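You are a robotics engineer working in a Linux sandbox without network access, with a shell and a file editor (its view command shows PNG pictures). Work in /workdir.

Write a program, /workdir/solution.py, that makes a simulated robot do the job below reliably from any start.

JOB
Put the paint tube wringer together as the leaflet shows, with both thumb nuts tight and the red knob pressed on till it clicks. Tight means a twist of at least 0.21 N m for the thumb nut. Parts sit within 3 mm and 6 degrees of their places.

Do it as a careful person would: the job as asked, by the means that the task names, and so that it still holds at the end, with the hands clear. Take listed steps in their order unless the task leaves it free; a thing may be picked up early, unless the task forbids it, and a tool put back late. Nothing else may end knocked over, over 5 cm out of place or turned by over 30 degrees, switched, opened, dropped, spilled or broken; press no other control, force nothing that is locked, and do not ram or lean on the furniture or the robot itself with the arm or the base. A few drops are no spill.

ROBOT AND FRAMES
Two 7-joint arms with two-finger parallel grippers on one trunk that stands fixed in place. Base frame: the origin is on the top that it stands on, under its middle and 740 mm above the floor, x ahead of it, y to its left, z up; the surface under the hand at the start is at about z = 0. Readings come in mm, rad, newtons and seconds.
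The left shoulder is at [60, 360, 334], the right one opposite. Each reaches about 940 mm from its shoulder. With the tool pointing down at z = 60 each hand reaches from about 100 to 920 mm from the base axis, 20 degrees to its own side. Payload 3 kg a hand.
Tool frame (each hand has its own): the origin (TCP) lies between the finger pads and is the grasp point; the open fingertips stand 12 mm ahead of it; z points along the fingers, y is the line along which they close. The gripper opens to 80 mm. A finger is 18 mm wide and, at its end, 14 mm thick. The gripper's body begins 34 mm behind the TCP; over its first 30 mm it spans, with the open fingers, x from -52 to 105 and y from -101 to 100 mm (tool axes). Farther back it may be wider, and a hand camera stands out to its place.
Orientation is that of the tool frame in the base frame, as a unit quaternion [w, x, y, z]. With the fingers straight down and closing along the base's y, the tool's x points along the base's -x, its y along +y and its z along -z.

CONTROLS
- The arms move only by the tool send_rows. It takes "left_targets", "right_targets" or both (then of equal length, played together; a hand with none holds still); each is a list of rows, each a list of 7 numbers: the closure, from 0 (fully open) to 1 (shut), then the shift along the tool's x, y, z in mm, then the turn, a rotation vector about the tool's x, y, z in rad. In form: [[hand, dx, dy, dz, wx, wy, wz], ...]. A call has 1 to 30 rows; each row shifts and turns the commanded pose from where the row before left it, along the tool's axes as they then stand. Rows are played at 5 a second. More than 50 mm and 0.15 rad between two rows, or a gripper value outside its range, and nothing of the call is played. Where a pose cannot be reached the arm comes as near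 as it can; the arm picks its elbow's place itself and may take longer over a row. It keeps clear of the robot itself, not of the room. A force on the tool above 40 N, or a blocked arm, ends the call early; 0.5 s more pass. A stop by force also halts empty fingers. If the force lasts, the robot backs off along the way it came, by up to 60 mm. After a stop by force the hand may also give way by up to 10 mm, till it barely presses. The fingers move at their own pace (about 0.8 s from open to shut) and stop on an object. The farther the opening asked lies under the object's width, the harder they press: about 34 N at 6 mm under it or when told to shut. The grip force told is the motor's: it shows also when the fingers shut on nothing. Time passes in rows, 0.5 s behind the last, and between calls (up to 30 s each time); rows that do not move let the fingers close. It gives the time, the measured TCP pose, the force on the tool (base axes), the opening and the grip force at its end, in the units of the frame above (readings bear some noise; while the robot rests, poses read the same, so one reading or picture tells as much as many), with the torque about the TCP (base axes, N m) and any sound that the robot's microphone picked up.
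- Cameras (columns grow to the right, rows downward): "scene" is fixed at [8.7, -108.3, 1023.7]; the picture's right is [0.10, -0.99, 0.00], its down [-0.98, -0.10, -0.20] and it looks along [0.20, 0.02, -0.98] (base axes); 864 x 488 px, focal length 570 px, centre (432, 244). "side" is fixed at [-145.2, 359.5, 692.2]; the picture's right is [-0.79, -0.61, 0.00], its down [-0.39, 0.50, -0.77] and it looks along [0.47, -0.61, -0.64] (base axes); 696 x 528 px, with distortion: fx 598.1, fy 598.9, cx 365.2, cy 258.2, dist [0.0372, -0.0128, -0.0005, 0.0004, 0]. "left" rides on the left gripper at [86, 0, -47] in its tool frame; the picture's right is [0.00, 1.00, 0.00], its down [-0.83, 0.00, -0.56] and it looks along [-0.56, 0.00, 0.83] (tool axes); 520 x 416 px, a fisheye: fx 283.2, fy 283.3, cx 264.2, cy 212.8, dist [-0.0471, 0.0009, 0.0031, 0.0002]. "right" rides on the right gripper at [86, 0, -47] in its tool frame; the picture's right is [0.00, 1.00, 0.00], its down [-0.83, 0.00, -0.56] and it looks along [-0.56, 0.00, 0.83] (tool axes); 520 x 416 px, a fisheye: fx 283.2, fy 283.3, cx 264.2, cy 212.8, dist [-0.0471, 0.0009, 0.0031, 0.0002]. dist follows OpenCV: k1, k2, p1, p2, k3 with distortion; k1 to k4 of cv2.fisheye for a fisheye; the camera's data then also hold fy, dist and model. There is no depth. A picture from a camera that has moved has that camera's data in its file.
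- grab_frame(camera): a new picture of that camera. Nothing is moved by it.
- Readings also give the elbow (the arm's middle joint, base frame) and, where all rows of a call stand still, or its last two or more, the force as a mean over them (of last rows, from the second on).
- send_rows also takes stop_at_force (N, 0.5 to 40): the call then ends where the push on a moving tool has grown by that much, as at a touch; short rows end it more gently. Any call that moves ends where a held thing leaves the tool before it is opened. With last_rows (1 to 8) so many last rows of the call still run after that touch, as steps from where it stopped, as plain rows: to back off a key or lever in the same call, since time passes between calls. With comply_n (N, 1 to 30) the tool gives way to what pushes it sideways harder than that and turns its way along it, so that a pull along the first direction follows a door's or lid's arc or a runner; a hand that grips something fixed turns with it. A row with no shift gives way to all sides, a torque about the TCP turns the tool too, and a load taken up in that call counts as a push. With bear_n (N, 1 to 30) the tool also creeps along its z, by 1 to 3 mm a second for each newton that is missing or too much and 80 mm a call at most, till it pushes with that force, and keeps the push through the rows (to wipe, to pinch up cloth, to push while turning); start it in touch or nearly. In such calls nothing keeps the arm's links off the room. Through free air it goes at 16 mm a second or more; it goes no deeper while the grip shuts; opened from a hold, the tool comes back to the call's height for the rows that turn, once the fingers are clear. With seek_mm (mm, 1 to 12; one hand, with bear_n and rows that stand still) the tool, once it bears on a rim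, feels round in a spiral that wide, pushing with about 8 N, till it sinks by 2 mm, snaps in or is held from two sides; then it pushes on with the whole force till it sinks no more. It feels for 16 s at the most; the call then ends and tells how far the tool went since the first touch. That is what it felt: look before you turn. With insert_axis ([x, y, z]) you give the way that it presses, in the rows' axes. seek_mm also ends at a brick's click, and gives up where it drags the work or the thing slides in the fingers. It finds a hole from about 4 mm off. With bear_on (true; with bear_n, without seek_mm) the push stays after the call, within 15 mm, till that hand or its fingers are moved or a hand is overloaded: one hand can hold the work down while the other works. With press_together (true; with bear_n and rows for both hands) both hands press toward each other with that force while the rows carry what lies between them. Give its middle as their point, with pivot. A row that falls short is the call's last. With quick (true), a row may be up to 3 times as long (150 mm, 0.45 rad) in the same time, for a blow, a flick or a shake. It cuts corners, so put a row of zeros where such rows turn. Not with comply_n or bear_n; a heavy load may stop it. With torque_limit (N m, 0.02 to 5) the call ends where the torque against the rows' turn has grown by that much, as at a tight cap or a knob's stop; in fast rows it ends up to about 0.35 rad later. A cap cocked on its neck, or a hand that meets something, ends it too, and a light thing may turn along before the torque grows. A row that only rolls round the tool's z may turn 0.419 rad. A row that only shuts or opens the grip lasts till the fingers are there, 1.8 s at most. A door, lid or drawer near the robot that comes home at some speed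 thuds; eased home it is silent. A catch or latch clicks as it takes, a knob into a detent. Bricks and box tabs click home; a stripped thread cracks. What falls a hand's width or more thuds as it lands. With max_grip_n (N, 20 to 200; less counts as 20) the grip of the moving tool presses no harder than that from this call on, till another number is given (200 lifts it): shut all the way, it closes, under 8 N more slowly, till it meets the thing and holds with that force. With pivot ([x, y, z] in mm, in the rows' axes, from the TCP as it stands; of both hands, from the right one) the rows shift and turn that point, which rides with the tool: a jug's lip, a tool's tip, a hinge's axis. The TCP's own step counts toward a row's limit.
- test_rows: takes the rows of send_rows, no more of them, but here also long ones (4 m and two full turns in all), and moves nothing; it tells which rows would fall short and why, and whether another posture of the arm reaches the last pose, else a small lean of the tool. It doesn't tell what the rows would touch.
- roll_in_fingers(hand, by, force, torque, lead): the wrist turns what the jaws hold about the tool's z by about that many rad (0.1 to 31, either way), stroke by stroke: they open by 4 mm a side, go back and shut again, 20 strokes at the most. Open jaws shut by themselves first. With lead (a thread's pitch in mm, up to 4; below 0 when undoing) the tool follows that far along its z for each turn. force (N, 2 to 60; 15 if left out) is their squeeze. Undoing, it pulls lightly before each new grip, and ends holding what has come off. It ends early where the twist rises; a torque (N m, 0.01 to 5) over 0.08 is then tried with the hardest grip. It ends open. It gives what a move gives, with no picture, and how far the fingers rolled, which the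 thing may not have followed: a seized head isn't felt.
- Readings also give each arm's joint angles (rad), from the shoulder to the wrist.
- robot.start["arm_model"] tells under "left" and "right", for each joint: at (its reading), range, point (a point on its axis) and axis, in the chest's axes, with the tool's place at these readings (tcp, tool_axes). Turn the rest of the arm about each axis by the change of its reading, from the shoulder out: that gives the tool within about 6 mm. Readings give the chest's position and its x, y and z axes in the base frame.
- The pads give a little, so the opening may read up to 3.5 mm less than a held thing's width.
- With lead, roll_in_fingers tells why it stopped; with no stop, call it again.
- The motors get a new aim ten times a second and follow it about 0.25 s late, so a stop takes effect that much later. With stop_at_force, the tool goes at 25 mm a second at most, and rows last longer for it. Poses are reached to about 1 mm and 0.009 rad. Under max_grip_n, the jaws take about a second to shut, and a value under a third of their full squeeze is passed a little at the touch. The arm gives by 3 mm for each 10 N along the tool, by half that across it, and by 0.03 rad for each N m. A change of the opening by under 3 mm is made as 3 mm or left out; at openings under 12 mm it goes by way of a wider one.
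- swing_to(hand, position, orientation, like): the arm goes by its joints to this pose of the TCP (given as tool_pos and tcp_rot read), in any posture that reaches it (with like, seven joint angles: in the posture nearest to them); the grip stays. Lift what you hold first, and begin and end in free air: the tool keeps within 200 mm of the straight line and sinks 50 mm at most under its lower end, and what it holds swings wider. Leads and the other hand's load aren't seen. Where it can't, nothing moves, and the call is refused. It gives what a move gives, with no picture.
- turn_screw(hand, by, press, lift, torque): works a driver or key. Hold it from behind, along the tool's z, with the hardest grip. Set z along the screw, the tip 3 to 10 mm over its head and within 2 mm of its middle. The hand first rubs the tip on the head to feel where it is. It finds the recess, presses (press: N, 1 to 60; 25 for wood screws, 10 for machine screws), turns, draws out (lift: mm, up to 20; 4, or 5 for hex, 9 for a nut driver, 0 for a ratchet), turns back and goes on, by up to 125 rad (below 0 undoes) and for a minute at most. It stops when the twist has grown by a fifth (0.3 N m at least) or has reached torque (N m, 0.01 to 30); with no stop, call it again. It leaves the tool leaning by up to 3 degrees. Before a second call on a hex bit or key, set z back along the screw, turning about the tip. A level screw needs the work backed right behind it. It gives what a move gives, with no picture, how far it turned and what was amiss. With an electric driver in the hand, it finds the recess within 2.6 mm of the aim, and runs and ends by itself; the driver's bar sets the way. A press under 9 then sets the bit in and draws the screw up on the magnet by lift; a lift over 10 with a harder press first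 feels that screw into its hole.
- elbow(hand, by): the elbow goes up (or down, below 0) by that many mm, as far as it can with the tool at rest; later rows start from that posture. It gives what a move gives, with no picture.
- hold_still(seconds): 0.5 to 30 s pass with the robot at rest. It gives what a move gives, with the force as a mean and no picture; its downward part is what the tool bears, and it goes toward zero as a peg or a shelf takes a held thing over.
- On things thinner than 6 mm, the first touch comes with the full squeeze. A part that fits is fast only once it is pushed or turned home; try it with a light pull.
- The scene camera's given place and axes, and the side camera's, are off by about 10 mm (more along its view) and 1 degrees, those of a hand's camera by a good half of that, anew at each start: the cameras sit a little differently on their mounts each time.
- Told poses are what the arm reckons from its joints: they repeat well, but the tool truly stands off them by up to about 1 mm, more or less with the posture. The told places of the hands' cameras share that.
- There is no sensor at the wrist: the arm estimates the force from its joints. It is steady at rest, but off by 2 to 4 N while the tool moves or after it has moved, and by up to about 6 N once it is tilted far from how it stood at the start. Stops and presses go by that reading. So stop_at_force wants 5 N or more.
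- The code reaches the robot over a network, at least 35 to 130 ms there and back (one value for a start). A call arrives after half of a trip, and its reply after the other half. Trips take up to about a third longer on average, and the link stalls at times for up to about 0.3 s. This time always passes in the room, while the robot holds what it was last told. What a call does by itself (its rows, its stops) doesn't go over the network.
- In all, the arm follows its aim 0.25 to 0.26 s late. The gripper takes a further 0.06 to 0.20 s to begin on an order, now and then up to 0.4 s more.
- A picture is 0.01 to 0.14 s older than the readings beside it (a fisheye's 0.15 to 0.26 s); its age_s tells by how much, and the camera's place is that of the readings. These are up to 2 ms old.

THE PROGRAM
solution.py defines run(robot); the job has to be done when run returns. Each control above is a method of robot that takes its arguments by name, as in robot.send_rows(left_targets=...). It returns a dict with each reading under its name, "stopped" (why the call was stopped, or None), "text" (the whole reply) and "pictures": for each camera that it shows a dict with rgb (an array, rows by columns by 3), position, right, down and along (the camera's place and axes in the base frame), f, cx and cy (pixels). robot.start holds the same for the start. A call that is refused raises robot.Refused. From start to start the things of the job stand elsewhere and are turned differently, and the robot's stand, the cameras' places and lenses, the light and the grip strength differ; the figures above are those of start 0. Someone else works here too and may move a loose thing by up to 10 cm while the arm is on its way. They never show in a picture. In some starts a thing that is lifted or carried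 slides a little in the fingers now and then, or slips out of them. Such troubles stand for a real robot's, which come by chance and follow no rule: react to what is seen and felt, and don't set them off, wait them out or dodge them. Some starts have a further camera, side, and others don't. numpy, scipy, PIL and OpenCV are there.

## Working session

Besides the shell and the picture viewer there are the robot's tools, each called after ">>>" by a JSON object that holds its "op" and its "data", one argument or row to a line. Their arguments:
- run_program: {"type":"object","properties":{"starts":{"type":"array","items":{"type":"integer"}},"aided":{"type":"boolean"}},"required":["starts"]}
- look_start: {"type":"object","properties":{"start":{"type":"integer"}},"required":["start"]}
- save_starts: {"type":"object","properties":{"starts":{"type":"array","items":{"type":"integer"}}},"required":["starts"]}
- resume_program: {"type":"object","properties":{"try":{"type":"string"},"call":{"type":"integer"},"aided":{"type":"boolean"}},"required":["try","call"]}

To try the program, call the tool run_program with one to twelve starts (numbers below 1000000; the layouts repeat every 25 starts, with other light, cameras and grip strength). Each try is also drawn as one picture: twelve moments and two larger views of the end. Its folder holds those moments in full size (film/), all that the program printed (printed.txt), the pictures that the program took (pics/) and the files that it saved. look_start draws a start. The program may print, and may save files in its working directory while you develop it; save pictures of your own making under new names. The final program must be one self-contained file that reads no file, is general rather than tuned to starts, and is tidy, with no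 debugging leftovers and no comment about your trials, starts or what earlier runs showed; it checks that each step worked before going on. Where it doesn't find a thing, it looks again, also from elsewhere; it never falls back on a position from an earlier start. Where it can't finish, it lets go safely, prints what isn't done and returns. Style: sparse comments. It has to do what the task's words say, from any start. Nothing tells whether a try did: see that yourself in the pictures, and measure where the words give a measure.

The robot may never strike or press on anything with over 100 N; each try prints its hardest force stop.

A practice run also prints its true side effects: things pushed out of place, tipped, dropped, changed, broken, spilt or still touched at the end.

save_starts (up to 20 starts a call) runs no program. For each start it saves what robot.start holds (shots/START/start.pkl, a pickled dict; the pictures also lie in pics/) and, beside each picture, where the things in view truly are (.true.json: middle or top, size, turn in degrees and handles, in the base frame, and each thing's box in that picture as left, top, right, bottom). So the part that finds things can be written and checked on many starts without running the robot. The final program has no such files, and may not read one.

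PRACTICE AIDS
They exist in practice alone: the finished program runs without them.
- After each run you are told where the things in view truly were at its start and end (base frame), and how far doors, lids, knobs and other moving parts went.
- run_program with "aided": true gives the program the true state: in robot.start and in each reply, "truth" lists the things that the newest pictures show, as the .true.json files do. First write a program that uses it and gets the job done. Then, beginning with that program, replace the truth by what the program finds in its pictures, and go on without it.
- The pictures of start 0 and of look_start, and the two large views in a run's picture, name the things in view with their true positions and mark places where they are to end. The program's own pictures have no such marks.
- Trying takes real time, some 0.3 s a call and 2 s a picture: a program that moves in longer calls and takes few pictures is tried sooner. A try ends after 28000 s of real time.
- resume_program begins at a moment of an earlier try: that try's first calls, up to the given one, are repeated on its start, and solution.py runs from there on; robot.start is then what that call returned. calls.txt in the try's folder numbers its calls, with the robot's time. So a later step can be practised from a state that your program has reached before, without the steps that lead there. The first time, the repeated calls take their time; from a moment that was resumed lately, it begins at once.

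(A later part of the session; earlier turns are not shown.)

>>> {"op": "run_program", "data": {
  "starts": [21,4,8,15,17,19,20,22,23,24],
  "aided": true
}}

```text
start 21: the program ran to its end; ended at 1451 s after 684 calls; force stops 0; side effects: none; picture: runs/034_start21/film.png
truly, at the start (base frame, mm): long axle roller middle [213.0, -277.0, 24.0], turned -21.0 degrees; short axle roller middle [164.0, -248.0, 24.0], turned -21.0 degrees; brass pressure block middle [141.0, -155.0, 9.0], turned 84.0 degrees; brass pressure block middle [355.0, -338.0, 9.0], turned 43.0 degrees; bridge plate middle [241.0, -649.0, 4.0], turned -110.0 degrees; tube guide middle [341.0, -578.0, 8.0], turned 168.0 degrees; thumb nut middle [39.0, -603.0, 8.0], turned 166.0 degrees; thumb nut middle [331.0, -384.0, 8.0], turned -4.0 degrees; red hand knob middle [306.0, -228.0, 29.0], turned 86.0 degrees; wringer leaflet middle [495.0, -486.0, 133.0], turned -89.0 degrees; wheel chock middle [307.0, -215.0, 12.0], turned -94.0 degrees
truly, at the end (base frame, mm): long axle roller middle [260.0, -409.0, 44.0], turned 0.0 degrees; short axle roller middle [260.0, -400.0, 68.0], turned 0.0 degrees; brass pressure block middle [260.0, -355.0, 81.0], turned -90.0 degrees; brass pressure block middle [260.0, -445.0, 81.0], turned -90.0 degrees; bridge plate middle [261.0, -400.0, 95.0], turned 90.0 degrees; tube guide middle [217.0, -400.0, 58.0], turned 90.0 degrees; thumb nut middle [277.0, -355.0, 106.0], turned -141.0 degrees; thumb nut middle [243.0, -445.0, 106.0], turned -22.0 degrees; red hand knob middle [259.0, -466.0, 44.0], turned 180.0 degrees; wringer leaflet middle [495.0, -486.0, 133.0], turned -89.0 degrees
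the thumb nut is not where it was; looking again
the tube guide slipped out of the fingers; looking again
The wringer is put together.

start 4: the program ran to its end; ended at 1171 s after 526 calls; force stops 0; side effects: none; picture: runs/034_start4/film.png
truly, at the start (base frame, mm): long axle roller middle [196.0, -173.0, 24.0], turned 33.0 degrees; short axle roller middle [144.0, -196.0, 24.0], turned 33.0 degrees; brass pressure block middle [391.0, -554.0, 9.0], turned 71.0 degrees; brass pressure block middle [49.0, -524.0, 9.0], turned -97.0 degrees; bridge plate middle [245.0, -569.0, 4.0], turned -128.0 degrees; tube guide middle [75.0, -760.0, 8.0], turned -52.0 degrees; thumb nut middle [219.0, -699.0, 8.0], turned 62.0 degrees; thumb nut middle [82.0, -634.0, 8.0], turned 104.0 degrees; red hand knob middle [403.0, -140.0, 29.0], turned 81.0 degrees; wheel chock middle [405.0, -127.0, 12.0], turned -99.0 degrees
truly, at the end (base frame, mm): long axle roller middle [310.0, -359.0, 44.0], turned 0.0 degrees; short axle roller middle [310.0, -350.0, 67.0], turned -180.0 degrees; brass pressure block middle [310.0, -305.0, 81.0], turned -90.0 degrees; brass pressure block middle [310.0, -395.0, 81.0], turned 90.0 degrees; bridge plate middle [310.0, -350.0, 95.0], turned -90.0 degrees; tube guide middle [267.0, -350.0, 58.0], turned 90.0 degrees; thumb nut middle [327.0, -305.0, 106.0], turned 29.0 degrees; thumb nut middle [293.0, -395.0, 106.0], turned 117.0 degrees; red hand knob middle [310.0, -416.0, 44.0], turned 1.0 degrees; mold board middle [310.0, 580.0, 45.0], turned -90.0 degrees; wringer leaflet middle [544.0, -453.0, 133.0], turned -92.0 degrees; green funnel middle [390.0, 767.0, 27.0], turned -90.0 degrees; pink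 mold half middle [306.0, 408.0, 13.0], turned -87.0 degrees
the bridge plate slipped out of the fingers; looking again
The wringer is put together.

start 8: the program ran to its end; ended at 1286 s after 611 calls; force stops 0; side effects: none; picture: runs/034_start8/film.png
truly, at the start (base frame, mm): long axle roller middle [241.0, -11.0, 24.0], turned 30.0 degrees; short axle roller middle [188.0, -32.0, 24.0], turned 30.0 degrees; brass pressure block middle [247.0, -372.0, 9.0], turned -83.0 degrees; brass pressure block middle [247.0, -157.0, 9.0], turned -2.0 degrees; bridge plate middle [210.0, -471.0, 4.0], turned -96.0 degrees; tube guide middle [401.0, -280.0, 8.0], turned 178.0 degrees; thumb nut middle [142.0, -223.0, 8.0], turned -171.0 degrees; thumb nut middle [199.0, -648.0, 8.0], turned 152.0 degrees; red hand knob middle [362.0, -133.0, 29.0], turned 100.0 degrees; wringer leaflet middle [588.0, -313.0, 133.0], turned -87.0 degrees; wheel chock middle [360.0, -120.0, 12.0], turned -80.0 degrees; roller cradle middle [212.0, -17.0, 14.0], turned -60.0 degrees
truly, at the end (base frame, mm): long axle roller middle [310.0, -259.0, 44.0], turned 0.0 degrees; short axle roller middle [310.0, -250.0, 67.0], turned -180.0 degrees; brass pressure block middle [310.0, -295.0, 81.0], turned -90.0 degrees; brass pressure block middle [310.0, -205.0, 81.0], turned -90.0 degrees; bridge plate middle [310.0, -250.0, 95.0], turned -90.0 degrees; tube guide middle [267.0, -250.0, 58.0], turned 90.0 degrees; thumb nut middle [293.0, -295.0, 106.0], turned 60.0 degrees; thumb nut middle [327.0, -205.0, 106.0], turned -169.0 degrees; red hand knob middle [311.0, -316.0, 44.0], turned -180.0 degrees; pink mold half middle [306.0, 508.0, 13.0],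 turned -87.0 degrees; mold board middle [310.0, 680.0, 45.0], turned -90.0 degrees; blue mold half middle [216.0, 508.0, 10.0], turned -87.0 degrees; pressure plate middle [399.0, 455.0, 5.0], turned -92.0 degrees; wooden wedge middle [255.0, 428.0, 8.0], turned -87.0 degrees
The wringer is put together.

start 15: the program ran to its end; ended at 1181 s after 568 calls; force stops 0; side effects: none; picture: runs/034_start15/film.png
truly, at the start (base frame, mm): long axle roller middle [203.0, -142.0, 24.0], turned -16.0 degrees; short axle roller middle [152.0, -117.0, 24.0], turned -16.0 degrees; brass pressure block middle [285.0, -173.0, 9.0], turned -144.0 degrees; brass pressure block middle [333.0, -247.0, 9.0], turned 77.0 degrees; bridge plate middle [223.0, -537.0, 4.0], turned -87.0 degrees; tube guide middle [308.0, -507.0, 8.0], turned -63.0 degrees; thumb nut middle [408.0, -472.0, 8.0], turned -20.0 degrees; thumb nut middle [253.0, -765.0, 8.0], turned -23.0 degrees; red hand knob middle [426.0, -199.0, 29.0], turned 80.0 degrees; wringer leaflet middle [582.0, -260.0, 133.0], turned -90.0 degrees; wheel chock middle [428.0, -186.0, 12.0], turned -100.0 degrees
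truly, at the end (base frame, mm): long axle roller middle [310.0, -359.0, 44.0], turned 0.0 degrees; short axle roller middle [310.0, -350.0, 68.0], turned -180.0 degrees; brass pressure block middle [310.0, -305.0, 81.0], turned 90.0 degrees; brass pressure block middle [310.0, -395.0, 81.0], turned 90.0 degrees; bridge plate middle [310.0, -349.0, 95.0], turned -90.0 degrees; tube guide middle [267.0, -350.0, 58.0], turned -90.0 degrees; thumb nut middle [327.0, -305.0, 106.0], turned -80.0 degrees; thumb nut middle [293.0, -395.0, 106.0], turned 173.0 degrees; red hand knob middle [310.0, -416.0, 44.0], turned 0.0 degrees; pink mold half middle [306.0, 408.0, 13.0], turned -87.0 degrees
the right hand met something on its way; looking again
The wringer is put together.

start 17: the program ran to its end; ended at 1178 s after 586 calls; force stops 0; side effects: none; picture: runs/034_start17/film.png
truly, at the start (base frame, mm): long axle roller middle [206.0, -178.0, 24.0], turned -29.0 degrees; short axle roller middle [161.0, -143.0, 24.0], turned -29.0 degrees; brass pressure block middle [266.0, -592.0, 9.0], turned -161.0 degrees; brass pressure block middle [228.0, -268.0, 9.0], turned 7.0 degrees; bridge plate middle [386.0, -579.0, 4.0], turned -95.0 degrees; tube guide middle [396.0, -432.0, 8.0], turned -122.0 degrees; thumb nut middle [169.0, -596.0, 8.0], turned 57.0 degrees; thumb nut middle [171.0, -464.0, 8.0], turned -62.0 degrees; red hand knob middle [399.0, -220.0, 29.0], turned 128.0 degrees; wringer leaflet middle [581.0, -421.0, 133.0], turned -81.0 degrees; wheel chock middle [391.0, -210.0, 12.0], turned -52.0 degrees
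truly, at the end (base frame, mm): long axle roller middle [310.0, -359.0, 44.0], turned 0.0 degrees; brass pressure block middle [310.0, -305.0, 81.0], turned 90.0 degrees; brass pressure block middle [310.0, -395.0, 81.0], turned 90.0 degrees; bridge plate middle [310.0, -350.0, 95.0], turned 90.0 degrees; tube guide middle [267.0, -350.0, 58.0], turned -90.0 degrees; thumb nut middle [327.0, -305.0, 106.0], turned 112.0 degrees; thumb nut middle [293.0, -395.0, 106.0], turned -127.0 degrees; red hand knob middle [310.0, -416.0, 44.0], turned 180.0 degrees; mold board middle [310.0, 580.0, 45.0], turned -90.0 degrees; pink mold half middle [306.0, 408.0, 13.0], turned -87.0 degrees
The wringer is put together.

start 19: the program ran to its end; ended at 1081 s after 523 calls; force stops 0; side effects: none; picture: runs/034_start19/film.png
truly, at the start (base frame, mm): long axle roller middle [238.0, -126.0, 24.0], turned 11.0 degrees; short axle roller middle [181.0, -128.0, 24.0], turned 11.0 degrees; brass pressure block middle [129.0, -228.0, 9.0], turned 160.0 degrees; brass pressure block middle [305.0, -443.0, 9.0], turned -149.0 degrees; bridge plate middle [192.0, -578.0, 4.0], turned -78.0 degrees; tube guide middle [488.0, -591.0, 8.0], turned 15.0 degrees; thumb nut middle [61.0, -721.0, 8.0], turned -77.0 degrees; thumb nut middle [334.0, -587.0, 8.0], turned -77.0 degrees; red hand knob middle [330.0, -188.0, 29.0], turned 108.0 degrees; wringer leaflet middle [555.0, -300.0, 133.0], turned -76.0 degrees; wheel chock middle [326.0, -176.0, 12.0], turned -72.0 degrees; roller cradle middle [209.0, -122.0, 14.0], turned -79.0 degrees
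truly, at the end (base frame, mm): long axle roller middle [310.0, -359.0, 44.0], turned -1.0 degrees; short axle roller middle [310.0, -350.0, 67.0], turned 0.0 degrees; brass pressure block middle [310.0, -395.0, 81.0], turned 90.0 degrees; brass pressure block middle [310.0, -305.0, 81.0], turned -90.0 degrees; bridge plate middle [311.0, -349.0, 95.0], turned -90.0 degrees; tube guide middle [267.0, -350.0, 58.0], turned -90.0 degrees; thumb nut middle [293.0, -395.0, 106.0], turned -126.0 degrees; thumb nut middle [327.0, -305.0, 106.0], turned -109.0 degrees; red hand knob middle [310.0, -416.0, 44.0], turned 179.0 degrees; mold board middle [310.0, 580.0, 45.0], turned -90.0 degrees; pink mold half middle [306.0, 408.0, 13.0], turned -87.0 degrees
the brass block is not between the fingers; looking again
The wringer is put together.

start 20: the program ran to its end; ended at 1229 s after 655 calls; force stops 0; side effects: none; picture: runs/034_start20/film.png
truly, at the start (base frame, mm): long axle roller middle [133.0, -167.0, 24.0], turned -27.0 degrees; short axle roller middle [87.0, -133.0, 24.0], turned -27.0 degrees; brass pressure block middle [239.0, -562.0, 9.0], turned -129.0 degrees; brass pressure block middle [282.0, -523.0, 9.0], turned 65.0 degrees; bridge plate middle [316.0, -434.0, 4.0], turned -82.0 degrees; tube guide middle [420.0, -252.0, 8.0], turned -94.0 degrees; thumb nut middle [160.0, -561.0, 8.0], turned -29.0 degrees; thumb nut middle [117.0, -624.0, 8.0], turned -155.0 degrees; red hand knob middle [263.0, -11.0, 29.0], turned 76.0 degrees; wringer leaflet middle [594.0, -209.0, 133.0], turned -99.0 degrees; wheel chock middle [266.0, 2.0, 12.0], turned -104.0 degrees
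truly, at the end (base frame, mm): long axle roller middle [310.0, -259.0, 44.0], turned 180.0 degrees; short axle roller middle [310.0, -250.0, 68.0], turned 0.0 degrees; brass pressure block middle [310.0, -205.0, 81.0], turned -90.0 degrees; brass pressure block middle [310.0, -295.0, 81.0], turned 90.0 degrees; bridge plate middle [311.0, -250.0, 95.0], turned 90.0 degrees; tube guide middle [267.0, -250.0, 58.0], turned -90.0 degrees; thumb nut middle [293.0, -295.0, 106.0], turned -177.0 degrees; thumb nut middle [327.0, -205.0, 106.0], turned 52.0 degrees; red hand knob middle [310.0, -316.0, 44.0], turned 178.0 degrees; pressure plate middle [399.0, 455.0, 5.0], turned -92.0 degrees
the thumb nut is not between the fingers; looking again
the tube guide does not sit in its place; looking again
the tube guide does not sit in its place; looking again
The wringer is put together.

start 22: the program ran to its end; ended at 1155 s after 536 calls; force stops 0; side effects: none; picture: runs/034_start22/film.png
truly, at the start (base frame, mm): long axle roller middle [160.0, 2.0, 24.0], turned -14.0 degrees; short axle roller middle [108.0, 25.0, 24.0], turned -14.0 degrees; brass pressure block middle [373.0, -172.0, 9.0], turned 132.0 degrees; brass pressure block middle [232.0, -427.0, 9.0], turned 57.0 degrees; bridge plate middle [324.0, -364.0, 4.0], turned -98.0 degrees; tube guide middle [156.0, -179.0, 8.0], turned -11.0 degrees; thumb nut middle [249.0, -258.0, 8.0], turned -111.0 degrees; thumb nut middle [408.0, -424.0, 8.0], turned 165.0 degrees; red hand knob middle [394.0, -70.0, 29.0], turned 93.0 degrees; wringer leaflet middle [579.0, -152.0, 133.0], turned -96.0 degrees; wheel chock middle [393.0, -57.0, 12.0], turned -87.0 degrees
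truly, at the end (base frame, mm): long axle roller middle [310.0, -159.0, 44.0], turned 0.0 degrees; short axle roller middle [310.0, -150.0, 67.0], turned 180.0 degrees; brass pressure block middle [310.0, -195.0, 81.0], turned 90.0 degrees; brass pressure block middle [310.0, -105.0, 81.0], turned 90.0 degrees; bridge plate middle [310.0, -149.0, 95.0], turned 90.0 degrees; tube guide middle [267.0, -150.0, 58.0], turned 90.0 degrees; thumb nut middle [293.0, -195.0, 106.0], turned -150.0 degrees; thumb nut middle [327.0, -105.0, 106.0], turned 99.0 degrees; red hand knob middle [310.0, -216.0, 44.0], turned 179.0 degrees; pressure plate middle [399.0, 555.0, 5.0], turned -92.0 degrees; wooden wedge middle [255.0, 484.0, 8.0], turned -94.0 degrees
The wringer is put together.

start 23: the program ran to its end; ended at 1005 s after 471 calls; force stops 0; side effects: none; picture: runs/034_start23/film.png
truly, at the start (base frame, mm): long axle roller middle [242.0, -111.0, 24.0], turned 13.0 degrees; short axle roller middle [185.0, -114.0, 24.0], turned 13.0 degrees; brass pressure block middle [253.0, -659.0, 9.0], turned 178.0 degrees; brass pressure block middle [208.0, -534.0, 9.0], turned 160.0 degrees; bridge plate middle [351.0, -525.0, 4.0], turned -121.0 degrees; tube guide middle [255.0, -778.0, 8.0], turned -76.0 degrees; thumb nut middle [334.0, -646.0, 8.0], turned 33.0 degrees; thumb nut middle [184.0, -485.0, 8.0], turned 57.0 degrees; red hand knob middle [341.0, -156.0, 29.0], turned 97.0 degrees; wringer leaflet middle [583.0, -302.0, 133.0], turned -93.0 degrees; wheel chock middle [339.0, -143.0, 12.0], turned -83.0 degrees
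truly, at the end (base frame, mm): long axle roller middle [310.0, -359.0, 44.0], turned 0.0 degrees; short axle roller middle [310.0, -350.0, 68.0], turned 0.0 degrees; brass pressure block middle [310.0, -305.0, 81.0], turned -90.0 degrees; brass pressure block middle [310.0, -395.0, 81.0], turned -90.0 degrees; bridge plate middle [311.0, -349.0, 95.0], turned -90.0 degrees; tube guide middle [268.0, -350.0, 58.0], turned 90.0 degrees; thumb nut middle [327.0, -305.0, 106.0], turned -63.0 degrees; thumb nut middle [293.0, -395.0, 106.0], turned 40.0 degrees; red hand knob middle [310.0, -416.0, 44.0], turned 180.0 degrees; mold board middle [310.0, 580.0, 45.0], turned -90.0 degrees; pink mold half middle [306.0, 408.0, 13.0], turned -87.0 degrees
The wringer is put together.

start 24: the program ran to its end; ended at 1173 s after 527 calls; force stops 0; side effects: none; picture: runs/034_start24/film.png
truly, at the start (base frame, mm): long axle roller middle [222.0, -181.0, 24.0], turned -18.0 degrees; short axle roller middle [172.0, -154.0, 24.0], turned -18.0 degrees; brass pressure block middle [394.0, -410.0, 9.0], turned 44.0 degrees; brass pressure block middle [386.0, -486.0, 9.0], turned -167.0 degrees; bridge plate middle [326.0, -502.0, 4.0], turned -84.0 degrees; tube guide middle [192.0, -536.0, 8.0], turned -96.0 degrees; thumb nut middle [188.0, -646.0, 8.0], turned 79.0 degrees; thumb nut middle [233.0, -716.0, 8.0], turned 50.0 degrees; red hand knob middle [361.0, -200.0, 29.0], turned 81.0 degrees; wringer leaflet middle [552.0, -266.0, 133.0], turned -91.0 degrees; wheel chock middle [363.0, -187.0, 12.0], turned -99.0 degrees
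truly, at the end (base frame, mm): long axle roller middle [310.0, -359.0, 44.0], turned 0.0 degrees; short axle roller middle [310.0, -350.0, 68.0], turned 0.0 degrees; brass pressure block middle [310.0, -305.0, 81.0], turned 90.0 degrees; brass pressure block middle [310.0, -395.0, 81.0], turned 90.0 degrees; bridge plate middle [309.0, -349.0, 95.0], turned 90.0 degrees; tube guide middle [267.0, -350.0, 58.0], turned -90.0 degrees; thumb nut middle [293.0, -395.0, 106.0], turned 131.0 degrees; thumb nut middle [327.0, -305.0, 106.0], turned 176.0 degrees; red hand knob middle [310.0, -416.0, 44.0], turned 180.0 degrees; mold board middle [310.0, 580.0, 45.0], turned -90.0 degrees; green funnel middle [390.0, 767.0, 27.0], turned -90.0 degrees; pink mold half middle [306.0, 408.0, 13.0], turned -87.0 degrees
the brass block may not lie as it was put down; looking again
The wringer is put together.
```

```bash
cd /workdir; ls; ls src dev; wc -l src/*.py; cat dev/build.sh; cat dev/res.sh; ls runs | tail -15
```

```text
dev
out
pics
runs
shots
solution.py
src
start0
dev:
__pycache__
b1.py
b2.py
build.sh
c1.py
c2.py
c3.py
c4.py
c5.py
cal.py
cam.py
e1.py
e2.py
e3.py
e4.pkl
e4.py
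e5.py
e6.py
e7.py
e8.py
f1.py
f2.py
fit0.py
fr.py
frame5.pkl
j_job_old.py
k1.py
k2.py
k3.py
kin0.py
l.py
lay.py
list.py
o1.txt
o2.txt
p1.py
p10.py
p11.py
p12.py
p13.py
p14.py
p15.py
p2.py
p3.py
p4.py
p5.py
p6.py
p7.py
p8.py
p9.py
r_log.py
r_m.py
r_p.py
r_probe.py
r_s.py
r_survey.py
r_t.py
raw.py
res.sh
s.py
self.pkl
sol.py
st.py
t1.py
v0.py
v1.py
v10.py
v2.py
v3.py
v4.py
v5.py
v6.py
v7.py
v8.py
v9.py
vv.py
w1.py
w2.py
w3.py
w4.py
x0.py
z.py
z2.py
zz.py

src:
a_math.py
b_kin.py
c_room.py
d_arm.py
e_shapes.py
f_kinds.py
g_view.py
g_wfind.py
h_plan.py
i_survey.py
j_job.py
    97 src/a_math.py
   134 src/b_kin.py
   198 src/c_room.py
   119 src/d_arm.py
   108 src/e_shapes.py
   153 src/f_kinds.py
   165 src/g_view.py
   123 src/g_wfind.py
   211 src/h_plan.py
   236 src/i_survey.py
   415 src/j_job.py
  1959 total
#!/bin/bash
# usage: build.sh [extra.py]  -> solution.py ; always writes dev/sol.py
cd /workdir; cat src/*.py > dev/sol.py; cat dev/sol.py $1 > solution.py
#!/bin/bash
# res.sh TRY STEP CALL | res.sh (fresh)
cd /workdir; if [ -n "$1" ]; then echo "$1 $2 $3" > dev/resume.txt; else rm -f dev/resume.txt; fi; dev/build.sh dev/r_log.py
032_start3
032_start4
032_start5
032_start8
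033_start21
034_start15
034_start17
034_start19
034_start20
034_start21
034_start22
034_start23
034_start24
034_start4
034_start8
```

```bash
cd /workdir; cat src/a_math.py src/b_kin.py src/c_room.py src/d_arm.py
```

```text
"""Puts the paint tube wringer together, guided by the hand cameras. Lengths are in mm."""
import contextlib
import copy
from itertools import product

import cv2
import numpy as np
from scipy.linalg import block_diag
from scipy.spatial.transform import Rotation

EX, EY, EZ = np.eye(3)
HAND_DOWN = np.diag([-1.0, 1.0, -1.0, 1.0])


class Failed(Exception):
    """Something did not work out, and may be tried again."""


class Stuck(Exception):
    """The job cannot be finished."""


# ---------------------------------------------------------------- poses

def turn(axis, angle):
    x, y, z = axis / np.linalg.norm(axis)
    k = np.array([[0, -z, y], [z, 0, -x], [-y, x, 0]])
    angle = np.asarray(angle, float)[..., None, None]
    return np.eye(3) + np.sin(angle) * k + (1 - np.cos(angle)) * (k @ k)


def pose(position=(0, 0, 0), rotation=np.eye(3)):
    position = np.asarray(position, float)
    out = np.zeros(np.broadcast_shapes(position.shape[:-1], rotation.shape[:-2]) + (4, 4))
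    out[..., :3, :3], out[..., :3, 3], out[..., 3, 3] = rotation, position, 1
    return out


def shift(x=0.0, y=0.0, z=0.0):
    return pose((x, y, z))


def spin(axis, degrees):
    return pose(rotation=turn(axis, np.radians(degrees)))


def inverse(t):
    return np.linalg.inv(t)


def rotate(rotation, vector):
    return np.einsum('...ij,...j->...i', rotation, vector)


def carry(t, points):
    return np.asarray(points, float) @ t[:3, :3].T + t[:3, 3]


def rotvec(rotation):
    return Rotation.from_matrix(rotation).as_rotvec()


def nudge(step):
    return pose(step[..., :3], Rotation.from_rotvec(step[..., 3:]).as_matrix())


def between(a, b, fraction):
    w = rotvec(a[:3, :3].T @ b[:3, :3])
    return pose(a[:3, 3] + fraction * (b[:3, 3] - a[:3, 3]),
                a[:3, :3] @ Rotation.from_rotvec(fraction * w).as_matrix())


def apart(a, b):
    """Distance and angle in degrees between two poses."""
    return (np.linalg.norm(a[:3, 3] - b[:3, 3]),
            np.degrees(np.linalg.norm(rotvec(a[:3, :3].T @ b[:3, :3]))))


def sampled(waypoints, step):
    out = [waypoints[0]]
    for a, b in zip(waypoints, waypoints[1:]):
        distance, angle = apart(a, b)
        n = max(1, int(np.ceil(max(distance, 2 * angle) / step)))
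        out += [between(a, b, (i + 1) / n) for i in range(n)]
    return np.array(out)


def stand_off(tool, outer):
    """How far an empty hand has to keep back, to pass a part when its fingers close askew to the way from outer."""
    way = (outer - tool)[:3, 3]
    return pose(-20 * abs(tool[:3, 1] @ way) / max(np.linalg.norm(way), 5) * tool[:3, 2])


def heading(t):
    return np.degrees(np.arctan2(-t[0, 1], t[1, 1]))


# ---------------------------------------------------------------- kinematics

def angle_about(axis, a, b):
    return np.arctan2(np.cross(a, b) @ axis, (a * b).sum(-1) - (a @ axis) * (b @ axis))


def two_turns(outer, inner, a, b, branch):
    """Angles about two crossing axes that together take vector a to vector b."""
    c, normal = outer @ inner, np.cross(outer, inner)
    u = (c * (a @ inner) - b @ outer) / (c * c - 1)
    v = (c * (b @ outer) - a @ inner) / (c * c - 1)
    w = branch * np.sqrt(((a * a).sum(-1) - u * u - v * v - 2 * u * v * c) / (normal @ normal))
    middle = u[:, None] * outer + v[:, None] * inner + w[:, None] * normal
    return angle_about(outer, middle, b), angle_about(inner, a, middle)


class Chain:
    """One arm's joints, and the balls that stand for its links."""

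    def __init__(self, start, side):
        model = start['arm_model'][side]
        chest = pose(start['chest position'], np.array(start['chest axes']).T)
        self.rest = np.array(model['at'])
        self.low, self.high = np.array(model['range']).T
        self.points = carry(chest, model['point'])
        self.axes = np.array(model['axis']) @ chest[:3, :3].T
        self.axes /= np.linalg.norm(self.axes, axis=1)[:, None]
        self.tool = chest @ pose(model['tcp'], Rotation.from_matrix(np.array(model['tool_axes']).T).as_matrix())
        self.shoulder = self.points[1]
        self.foot = self.shoulder * [1, 1, 0]

        hand = 1 if side == 'right' else -1
        shoulder, elbow, wrist = self.points[[1, 3, 5]]
        across, bend, tilt = hand * self.axes[[1, 3, 5]]
        upper = (self.points[2] - shoulder) / np.linalg.norm(self.points[2] - shoulder)
        fore = self.axes[4] * np.sign(self.axes[4] @ (wrist - elbow))
        balls = [(0, self.foot + (2.5, 6.5 * hand, z), 95) for z in (50, 72, 95, 118)]
        balls += [(1, shoulder - z * EZ - y * across, 58) for z, y in ((130, 0), (85, 30), (45, 55), (0, 72), (0, 25))]
        balls += [(2, shoulder + z * upper + y * across, 58)
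                  for z, y in ((0, 72), (0, 25), (50, 55), (100, 25), (150, 0), (200, 0))]
        balls += [(3, shoulder + 255 * upper + 20 * bend, 66), (3, elbow + 55 * bend, 62), (4, elbow - 55 * bend, 62)]
        balls += [(5, wrist - z * fore + y * tilt, r) for z, y, r in (
            (330, -20, 66), (270, 0, 60), (215, 10, 58), (165, 50, 45), (115, 80, 38), (65, 85, 40), (0, 75, 54))]
        balls += [(6, wrist, 56)] + [(6, carry(self.tool, (0, 0, -z)), 56) for z in (165, 205, 245)]
        self.ball_link, self.ball_at, self.ball_radius = (np.array(column) for column in zip(*balls))
        self.trunk = np.flatnonzero(self.ball_link <= 2)
        self.upper = self.trunk[self.ball_link[self.trunk] > 0]
        self.far = np.flatnonzero(self.ball_link >= 5)[-7:]

    def links(self, q):
        out = [np.broadcast_to(np.eye(4), q.shape[:-1] + (4, 4))]
        for i, (point, axis) in enumerate(zip(self.points, self.axes)):
            rotation = turn(axis, q[..., i] - self.rest[i])
            out.append(out[-1] @ pose(point - rotation @ point, rotation))
        return np.stack(out, -3)

    def forward(self, q):
        return self.links(q)[..., 7, :, :] @ self.tool

    def balls(self, links):
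        links = links[..., self.ball_link, :, :]
        return rotate(links[..., :3, :3], self.ball_at) + links[..., :3, 3]

    def margin(self, q):
        return np.minimum(q - self.low, self.high - q).min(-1)

    def postures(self, target, spacing=0.06):
        """All joint sets that reach a tool pose, for a row of angles of the last joint."""
        last = np.arange(self.low[6], self.high[6], spacing)
        wrist_branch, shoulder_branch = np.repeat([[1, 1, -1, -1], [1, -1, 1, -1]], len(last), axis=1)
        d7 = np.tile(last, 4) - self.rest[6]
        (shoulder, elbow, wrist), axes = self.points[[1, 3, 5]], self.axes
        motion, unroll = target @ inverse(self.tool), turn(axes[6], -d7)
        outer = motion[:3, :3] @ unroll
        reach = shoulder - carry(motion, unroll @ (wrist - self.points[6]) + self.points[6])
        fore, upper = wrist - elbow, shoulder - elbow
        bent = angle_about(axes[3], upper, fore)
        with np.errstate(invalid='ignore'):
            cosine = (fore @ fore + upper @ upper - (reach ** 2).sum(-1)) / (2 * np.sqrt((fore @ fore) * (upper @ upper)))
            d4 = np.sign(bent) * np.arccos(cosine) - bent
            unbend = turn(axes[3], -d4)
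            d5, d6 = two_turns(axes[4], axes[5], rotate(outer.transpose(0, 2, 1), reach), unbend @ upper - fore, wrist_branch)
            inner = outer @ turn(axes[5], -d6) @ turn(axes[4], -d5) @ unbend
            d1, d2 = two_turns(axes[0], axes[1], np.tile(axes[2], (len(d7), 1)), inner @ axes[2], shoulder_branch)
            d3 = angle_about(axes[2], axes[3], turn(axes[1], -d2) @ turn(axes[0], -d1) @ inner @ axes[3])
            middle = (self.low + self.high) / 2
            q = np.stack([d1, d2, d3, d4, d5, d6, d7], -1) + self.rest
            q = (q - middle + np.pi) % (2 * np.pi) - np.pi + middle
            return q[self.margin(q) > 0]

    def approach(self, q, positions, rotation=None):
        """One step of least joint motion toward tool positions, and toward a rotation if one is given.
        A joint that meets its limit stays there."""
        links = self.links(q)
        tool = links[:, 7] @ self.tool
        axes = rotate(links[:, 1:, :3, :3], self.axes)
        points = rotate(links[:, 1:, :3, :3], self.points) + links[:, 1:, :3, 3]
        jacobian, error = np.cross(axes, tool[:, None, :3, 3] - points) / 300, (positions - tool[:, :3, 3]) / 300
        if rotation is not None:
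            jacobian = np.concatenate([jacobian, axes], -1)
            error = np.c_[error, rotvec(rotation @ tool[:, :3, :3].transpose(0, 2, 1))]
        step, free = np.zeros_like(q), np.ones_like(q)
        for _ in range(3):
            usable, left = jacobian * free[..., None], error - (step[:, None] @ jacobian)[:, 0]
            square = usable.transpose(0, 2, 1) @ usable + 1e-5 * np.eye(error.shape[1])
            wanted = q + step + rotate(usable, np.linalg.solve(square, left[..., None])[..., 0])
            step = np.clip(wanted, self.low, self.high) - q
            free *= (wanted > self.low) & (wanted < self.high)
            if free.all():
                break
        return q + step

    def follow(self, q, poses):
        """Joint sets along a row of tool poses, as the arm itself goes."""
        out = []
        for target in poses:
            for _ in range(2):
                q = self.approach(q, target[:3, 3], target[:3, :3])
            out.append(q)
        return np.stack(out, 1)

    def arc(self, start, goal, height, bow):
        """Joint waypoints near the straight line in joint space that carry the tool along at about a height."""
        fractions = np.array([[0.15], [0.38], [0.62], [0.85]])
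        q, ends = start + fractions * (goal - start), self.forward(np.array([start, goal]))[:, :3, 3]
        points = ends[0] + (1.2 * fractions - 0.1) * (ends[1] - ends[0])
        points[:, 2] = np.maximum(points[:, 2], height)
        outward = (points - self.foot) * [1, 1, 0]
        points += bow * np.sin(np.pi * fractions) * outward / np.linalg.norm(outward, axis=1)[:, None]
        for _ in range(8):
            q = np.clip(q + np.clip(self.approach(q, points) - q, -0.2, 0.2), self.low + 0.04, self.high - 0.04)
        return [*q, goal]


# ---------------------------------------------------------------- clearances

FAR = 60.0


class Boxes:
    """Oriented boxes, each given as (x0, x1, y0, y1, z0, z1)."""

    def __init__(self, *spans, poses=None, halves=None):
        if poses is None:
            spans = np.array(spans, float).reshape(-1, 3, 2)
            poses, halves = pose(spans.mean(2)), np.ptp(spans, axis=2) / 2
        self.poses, self.halves = poses, halves

    def at(self, t, grow=0.0):
        return Boxes(poses=t @ self.poses, halves=self.halves + grow)

    def __add__(self, other):
        return Boxes(poses=np.concatenate([self.poses, other.poses]), halves=np.concatenate([self.halves, other.halves]))

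    def distances(self, point):
        return ball_gaps(point[None, None], 0, self.poses, self.halves)[0, 0]

    def without_near(self, point, distance):
        keep = self.distances(point) > distance
        return Boxes(poses=self.poses[keep], halves=self.halves[keep])

    def lowest(self, tools):
        riding = tools[:, None] @ self.poses
        return (riding[..., 2, 3] - (np.abs(riding[..., 2, :3]) * self.halves).sum(-1)).min(1)

    def hide(self, points, eye):
        """Which points have a box between them and the eye."""
        rotations = self.poses[:, :3, :3]
        start = (eye - self.poses[:, None, :3, 3]) @ rotations
        with np.errstate(all='ignore'):
            a, b = ((side * self.halves[:, None] - start) / ((points - eye) @ rotations) for side in (1, -1))
        return (np.minimum(a, b).max(2, initial=0) < np.maximum(a, b).min(2, initial=0.995)).any(0)


CAMERA_AT = (86, 0, -47)
HAND_BODY = (Boxes((-20, 20, -100, 100, -46, -34), (-24, 24, -102, 102, -70, -46), (-31, 31, -102, 102, -100, -70),
                   (-40, 40, -80, 80, -155, -100), (-52, -24, -19, 19, -79, -43))
             + Boxes((-13, 13, -22, 22, -15, 15)).at(shift(87, 0, -62) @ spin(EY, -34))
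             + Boxes((-28, 28, -6, 6, -5, 5)).at(shift(52, 0, -79) @ spin(EY, -22)))


def finger_boxes(opening):
    return Boxes(*[(-x, x, s * (opening / 2 + y0), s * (opening / 2 + y1), z0, z1) for s in (1, -1)
                   for x, y0, y1, z0, z1 in ((9, 0, 14, -7, 12), (10, 6, 21, -18, -7), (11, 12, 28, -34, -18))])


def table_gap(tools, opening):
    """Room to spare over the table; the fingers, whose height is well known, need less than the body."""
    return np.minimum(HAND_BODY.lowest(tools) - 3, 5 * finger_boxes(opening).lowest(tools) - 5)


def squeeze(gap):
    return 5 * (1 - np.minimum(gap / 8, 1)) ** 2


def ball_gaps(centres, radii, poses, halves):
    """Gaps from balls (n, b) to boxes (n, k) or (k), as an array (n, b, k)."""
    local = (centres[:, None] - poses[..., None, :3, 3]) @ poses[..., :3, :3]
    outside = np.maximum(np.abs(local) - halves[:, None], 0)
    return (np.sqrt((outside ** 2).sum(-1)) - radii).transpose(0, 2, 1)


def box_gaps(tools, moving, fixed):
    """Least gap, by separating axes, between boxes riding on each tool pose and fixed boxes."""
    if len(tools) > 500:
        return np.r_[box_gaps(tools[:500], moving, fixed), box_gaps(tools[500:], moving, fixed)]
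    riding = tools[:, None] @ moving.poses
    near = ball_gaps(riding[..., :3, 3], np.linalg.norm(moving.halves, axis=1), fixed.poses, fixed.halves)
    n, i, j = np.nonzero(near < FAR / 2)
    a, b, ha, hb = riding[n, i], fixed.poses[j], moving.halves[i], fixed.halves[j]
    back = a[:, :3, :3].transpose(0, 2, 1)
    r, t = back @ b[:, :3, :3], rotate(back, b[:, :3, 3] - a[:, :3, 3])
    size = np.abs(r)
    one, two = [1, 2, 0], [2, 0, 1]
    faces = np.maximum(np.abs(t) - ha - rotate(size, hb),
                       np.abs(rotate(r.transpose(0, 2, 1), t)) - hb - rotate(size.transpose(0, 2, 1), ha))
    edges = (np.abs(t[:, two, None] * r[:, one] - t[:, one, None] * r[:, two])
             - ha[:, one, None] * size[:, two] - ha[:, two, None] * size[:, one]
             - hb[:, None, one] * size[:, :, two] - hb[:, None, two] * size[:, :, one])
    edges = np.where(size < 0.999, edges / np.sqrt(np.maximum(1 - r * r, 1e-6)), -FAR)
    near[n, i, j] = np.maximum(faces.max(1), edges.max((1, 2)))
    return np.minimum(near.min((1, 2)), FAR)


class Space:
    """What one arm, with a given hand shape, has to keep clear of."""

    def __init__(self, arm, other, obstacles, hand):
        self.chain, self.obstacles, self.hand = arm.chain, obstacles, hand
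        self.other = (other.chain.balls(other.chain.links(other.q)),
                      other.chain.ball_radius + np.where(other.chain.ball_link > 0, 18, 0))
        self.obstacles += HAND_BODY.at(other.tool, 25)

    def hand_gap(self, tools):
        foot = self.chain.ball_link == 0
        centres = np.r_[self.other[0], self.chain.ball_at[foot]]
        radii = np.r_[self.other[1], self.chain.ball_radius[foot]]
        robot = ball_gaps(centres[None], radii, tools[:, None] @ self.hand.poses, self.hand.halves).min((1, 2))
        return np.minimum(box_gaps(tools, self.hand, self.obstacles), robot)

    def arm_gap(self, q):
        chain = self.chain
        links = chain.links(q)
        balls, radii = chain.balls(links), chain.ball_radius
        moving = chain.ball_link > 1
        room = ball_gaps(balls[:, moving], radii[moving], self.obstacles.poses, self.obstacles.halves)
        other = np.linalg.norm(balls[:, moving, None] - self.other[0], axis=-1) - radii[moving, None] - self.other[1]
        own = (np.linalg.norm(balls[:, chain.far, None] - balls[:, None, chain.trunk], axis=-1)
               - radii[chain.far, None] - radii[chain.trunk])
        hand = ball_gaps(balls[:, chain.upper], radii[chain.upper],
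                         (links[:, 7] @ chain.tool)[:, None] @ self.hand.poses, self.hand.halves)
        gaps = [room.min((1, 2)) - 10, other.min((1, 2)), own.min((1, 2)), hand.min((1, 2)) - 8]
        return np.minimum(np.min(gaps, 0), FAR)

    def gap(self, q):
        return np.minimum(self.arm_gap(q), self.hand_gap(self.chain.forward(q)))

    def ways(self, path):
        """Postures at the start of a straight-lined tool path that can follow it, and their costs."""
        chain = self.chain
        q = chain.postures(path[0])
        q = q[chain.margin(q) > 0.02]
        if len(q):
            q = q[self.arm_gap(q) > 0]
        if not len(q):
            return q, np.zeros(0)
        poses = sampled(path, 14)
        track = chain.follow(q, poses)
        margin = chain.margin(track).min(1)
        stride = np.abs(np.diff(track, axis=1)).max((1, 2), initial=0)
        good = (np.abs(chain.forward(track) - poses).max((1, 2, 3)) < 0.3) & (stride < 0.3)
        q, track, margin, stride = q[good], track[good], margin[good], stride[good]
        if not len(q):
            return q, np.zeros(0)
        gap = np.min([self.arm_gap(track[:, i]) for i in {0, len(poses) // 2, len(poses) - 1}], 0)
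        elbow = chain.balls(chain.links(q))[:, chain.ball_link == 3, 2].min(1)
        cost = (6 * (1 - np.minimum(margin / 0.2, 1)) ** 2 + 4 * (margin < 0.02) + 4 * (1 - np.minimum(gap / 30, 1)) ** 2
                + 15 * np.maximum(stride - 0.08, 0) + np.maximum(560 - elbow, 0) / 120)
        return q[gap > 0], cost[gap > 0]

    def route(self, start, goal, loaded, random):
        """Joint waypoints from one posture to another, with more room the farther from both ends."""
        chain = self.chain
        ends = np.array([start, goal])
        end_gaps, end_tools = self.gap(ends), chain.forward(ends)[:, :3, 3]
        low = np.minimum(end_tools.min(0) - 10, (-20, -np.inf, 120))
        high = np.maximum(end_tools.max(0) + 10, (np.inf, np.inf, 620))

        def free(a, b):
            n = int(np.abs(b - a).max() / 0.035) + 2
            line = a + np.linspace(0, 1, n)[:, None] * (b - a)
            for q in (line[::6], line):
                tools = chain.forward(q)
                away = np.linalg.norm(tools[:, None, :3, 3] - end_tools, axis=2)
                need = np.minimum((np.minimum(0.7 * end_gaps, end_gaps - 1) + 0.1 * away).min(1), 22)
                if ((tools[:, 2, 2] > 0).any() or (tools[:, :3, 3] < low).any() or (tools[:, :3, 3] > high).any()
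                        or (self.gap(q) < need).any()):
                    return False
            return True

        line = chain.forward(np.linspace(start, goal, 11))[:, :3, 3]
        tame = np.linalg.norm(line - np.linspace(*end_tools, 11), axis=1).max() < (45 if loaded else 150)
        if tame and free(start, goal):
            return [goal]
        for height, bow in sorted(product((100, 150, 200, 270), (0, 70, 140)), key=sum):
            path = chain.arc(start, goal, height, bow)
            if all(free(a, b) for a, b in zip([start] + path, path)):
                return path
        if free(start, goal):
            return [goal]
        trees = [[[start]], [[goal]]]
        for i in range(700):
            grown, other = trees[i % 2], trees[1 - i % 2]
            aim = start + random.random() * (goal - start) + random.normal(size=7) * random.uniform(0.1, 1.0)
            aim = np.clip(aim, chain.low + 0.03, chain.high - 0.03)
            near = min(grown, key=lambda branch: np.linalg.norm(branch[-1] - aim))
            aim = near[-1] + (aim - near[-1]) * min(1, random.uniform(0.15, 1.0) / np.linalg.norm(aim - near[-1]))
            if not free(near[-1], aim):
                continue
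            grown.append(near + [aim])
            meet = min(other, key=lambda branch: np.linalg.norm(branch[-1] - aim))
            if free(aim, meet[-1]):
                path = grown[-1] + meet[::-1]
                path = path[::-1] if i % 2 else path
                out, at = [], 0
                while at < len(path) - 1:
                    at = next(k for k in range(len(path) - 1, at, -1) if k == at + 1 or free(path[at], path[k]))
                    out.append(path[at])
                return out
        return None


# ---------------------------------------------------------------- arm control

class Arm:
    def __init__(self, robot, side):
        self.robot, self.side = robot, side
        self.chain = Chain(robot.start, side)
        self.lens = np.eye(4)
        self.calibrated = False
        self.parked = np.eye(4)
        self.closure = 0.0
        self.held = self.in_hand = self.as_taken = self.held_width = None
        self.way_out = []
        self.clicked = False
        self.read(robot.start)

    def read(self, reply):
        self.reply = reply
        w, x, y, z = reply[self.side + '_tcp_rot']
        self.tool = pose(reply[self.side + '_tool_pos'], Rotation.from_quat([x, y, z, w]).as_matrix())
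        self.q = np.array(reply[self.side + '_joint angles'])
        self.width = reply[self.side + '_gripper_width']
        self.force = np.array(reply[self.side + '_wrist_force'])
        heard = reply.get('text', '').partition('heard:')[2].partition('\n')[0]
        self.clicked |= 'click' in heard or 'snap' in heard
        return reply['stopped']

    def rows(self, waypoints, speed):
        rows, at = [], self.tool
        for target in waypoints:
            distance, angle = apart(at, target)
            n = max(1, int(np.ceil(max(distance / (speed / 5), angle / min(8, speed / 10)))))
            for i in range(n):
                step = inverse(between(at, target, i / n)) @ between(at, target, (i + 1) / n)
                rows.append([self.closure, *step[:3, 3].tolist(), *rotvec(step[:3, :3]).tolist()])
            at = target
        return rows

    def play(self, rows, **options):
        for i in range(0, len(rows), 30):
            if self.read(self.robot.send_rows(**{self.side + '_targets': rows[i:i + 30]}, **options)):
                break
        return self.reply['stopped']

    def still(self, count=1):
        return [[self.closure] + [0.0] * 6] * count

    def move(self, *waypoints, speed=100, **options):
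        return self.play(self.rows(waypoints, speed) + self.still(), **options)

    def feel_to(self, target):
        """Goes on gently, and fails at a touch well short of the target."""
        self.way_out.append(self.tool)
        back = np.eye(4) if self.held else stand_off(target, self.tool)
        detour = [back @ self.tool, back @ target] if np.linalg.norm(back[:3, 3]) > 2 else []
        if self.move(*detour, target, speed=50, stop_at_force=8) and apart(self.tool, target)[0] > 2.5:
            raise Failed(f'the {self.side} hand met something on its way')

    def back_out(self):
        if self.way_out and not self.held:
            back = stand_off(self.tool, self.way_out[-1])
            if np.linalg.norm(back[:3, 3]) > 2:
                self.way_out = [back @ tool for tool in self.way_out + [self.tool]]
        while self.way_out:
            target = self.way_out.pop()
            if self.move(target, speed=50, stop_at_force=15):
                self.move(target, speed=25, stop_at_force=25)

    def settle_at(self, target, speed, tolerance):
        for attempt in range(5):
            if self.move(target, speed=speed):
                raise Failed(f'the {self.side} hand was stopped: {self.reply["stopped"]}')
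            if max(apart(self.tool, target)) < tolerance + 0.1 * attempt:
                return
        if max(apart(self.tool, target)) > 2:
            raise Failed(f'the {self.side} hand cannot reach its pose')

    def can_follow(self, waypoints):
        text = self.robot.test_rows(**{self.side + '_targets': self.rows(waypoints, 100)[:30]})['text']
        return 'would fall short' not in text

    def open_to(self, width, **options):
        self.closure = float(np.clip(1 - width / 80, 0, 1))
        self.play(self.still(), **options)

    def press(self, way, force, seek):
        self.play(self.still(10), bear_n=force, seek_mm=seek, insert_axis=(way @ self.tool[:3, :3]).tolist())

    def roll(self, **options):
        """Turns what is between the fingers clockwise, and tells whether the torque asked for was reached."""
        stopped = self.read(self.robot.roll_in_fingers(hand=self.side, **options))
        self.closure = 1 - self.width / 80
        print('  roll:', options, self.tool[2, 3], self.reply.get('fingers rolled'), stopped)  # dbg
        return 'torque asked for' in str(stopped)

    def swing(self, q, target=None):
        """Goes straight in joint space, in hops short enough for the arm to make no detour. Tells if it got there."""
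        chain, line = self.chain, np.linspace(self.q, q, 11)
        track = chain.forward(line)[:, :3, 3]
        bulge = np.linalg.norm(track - np.linspace(track[0], track[-1], 11), axis=1).max()
        if bulge < 100 and track[:, 2].min() > min(track[0, 2], track[-1, 2]) - 25:
            goal = chain.forward(q) if target is None else target
            x, y, z, w = Rotation.from_matrix(goal[:3, :3]).as_quat().tolist()
            try:
                if self.read(self.robot.swing_to(hand=self.side, position=goal[:3, 3].tolist(),
                                                 orientation=[w, x, y, z], like=q.tolist())):
                    raise Failed(f'the {self.side} arm was stopped: {self.reply["stopped"]}')
                reached, wanted = chain.balls(chain.links(np.array([self.q, q])))
                return np.linalg.norm(reached - wanted, axis=1).max() < 60
            except self.robot.Refused:
                if np.abs(q - self.q).max() < 0.3:
                    return False
        return self.swing(line[5]) and self.swing(q, target)

    def links(self):
        upper = self.chain.ball_link > 0
        return Boxes(poses=pose(self.chain.balls(self.chain.links(self.q))[upper]),
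                     halves=np.outer(self.chain.ball_radius[upper], [0.85] * 3))
```

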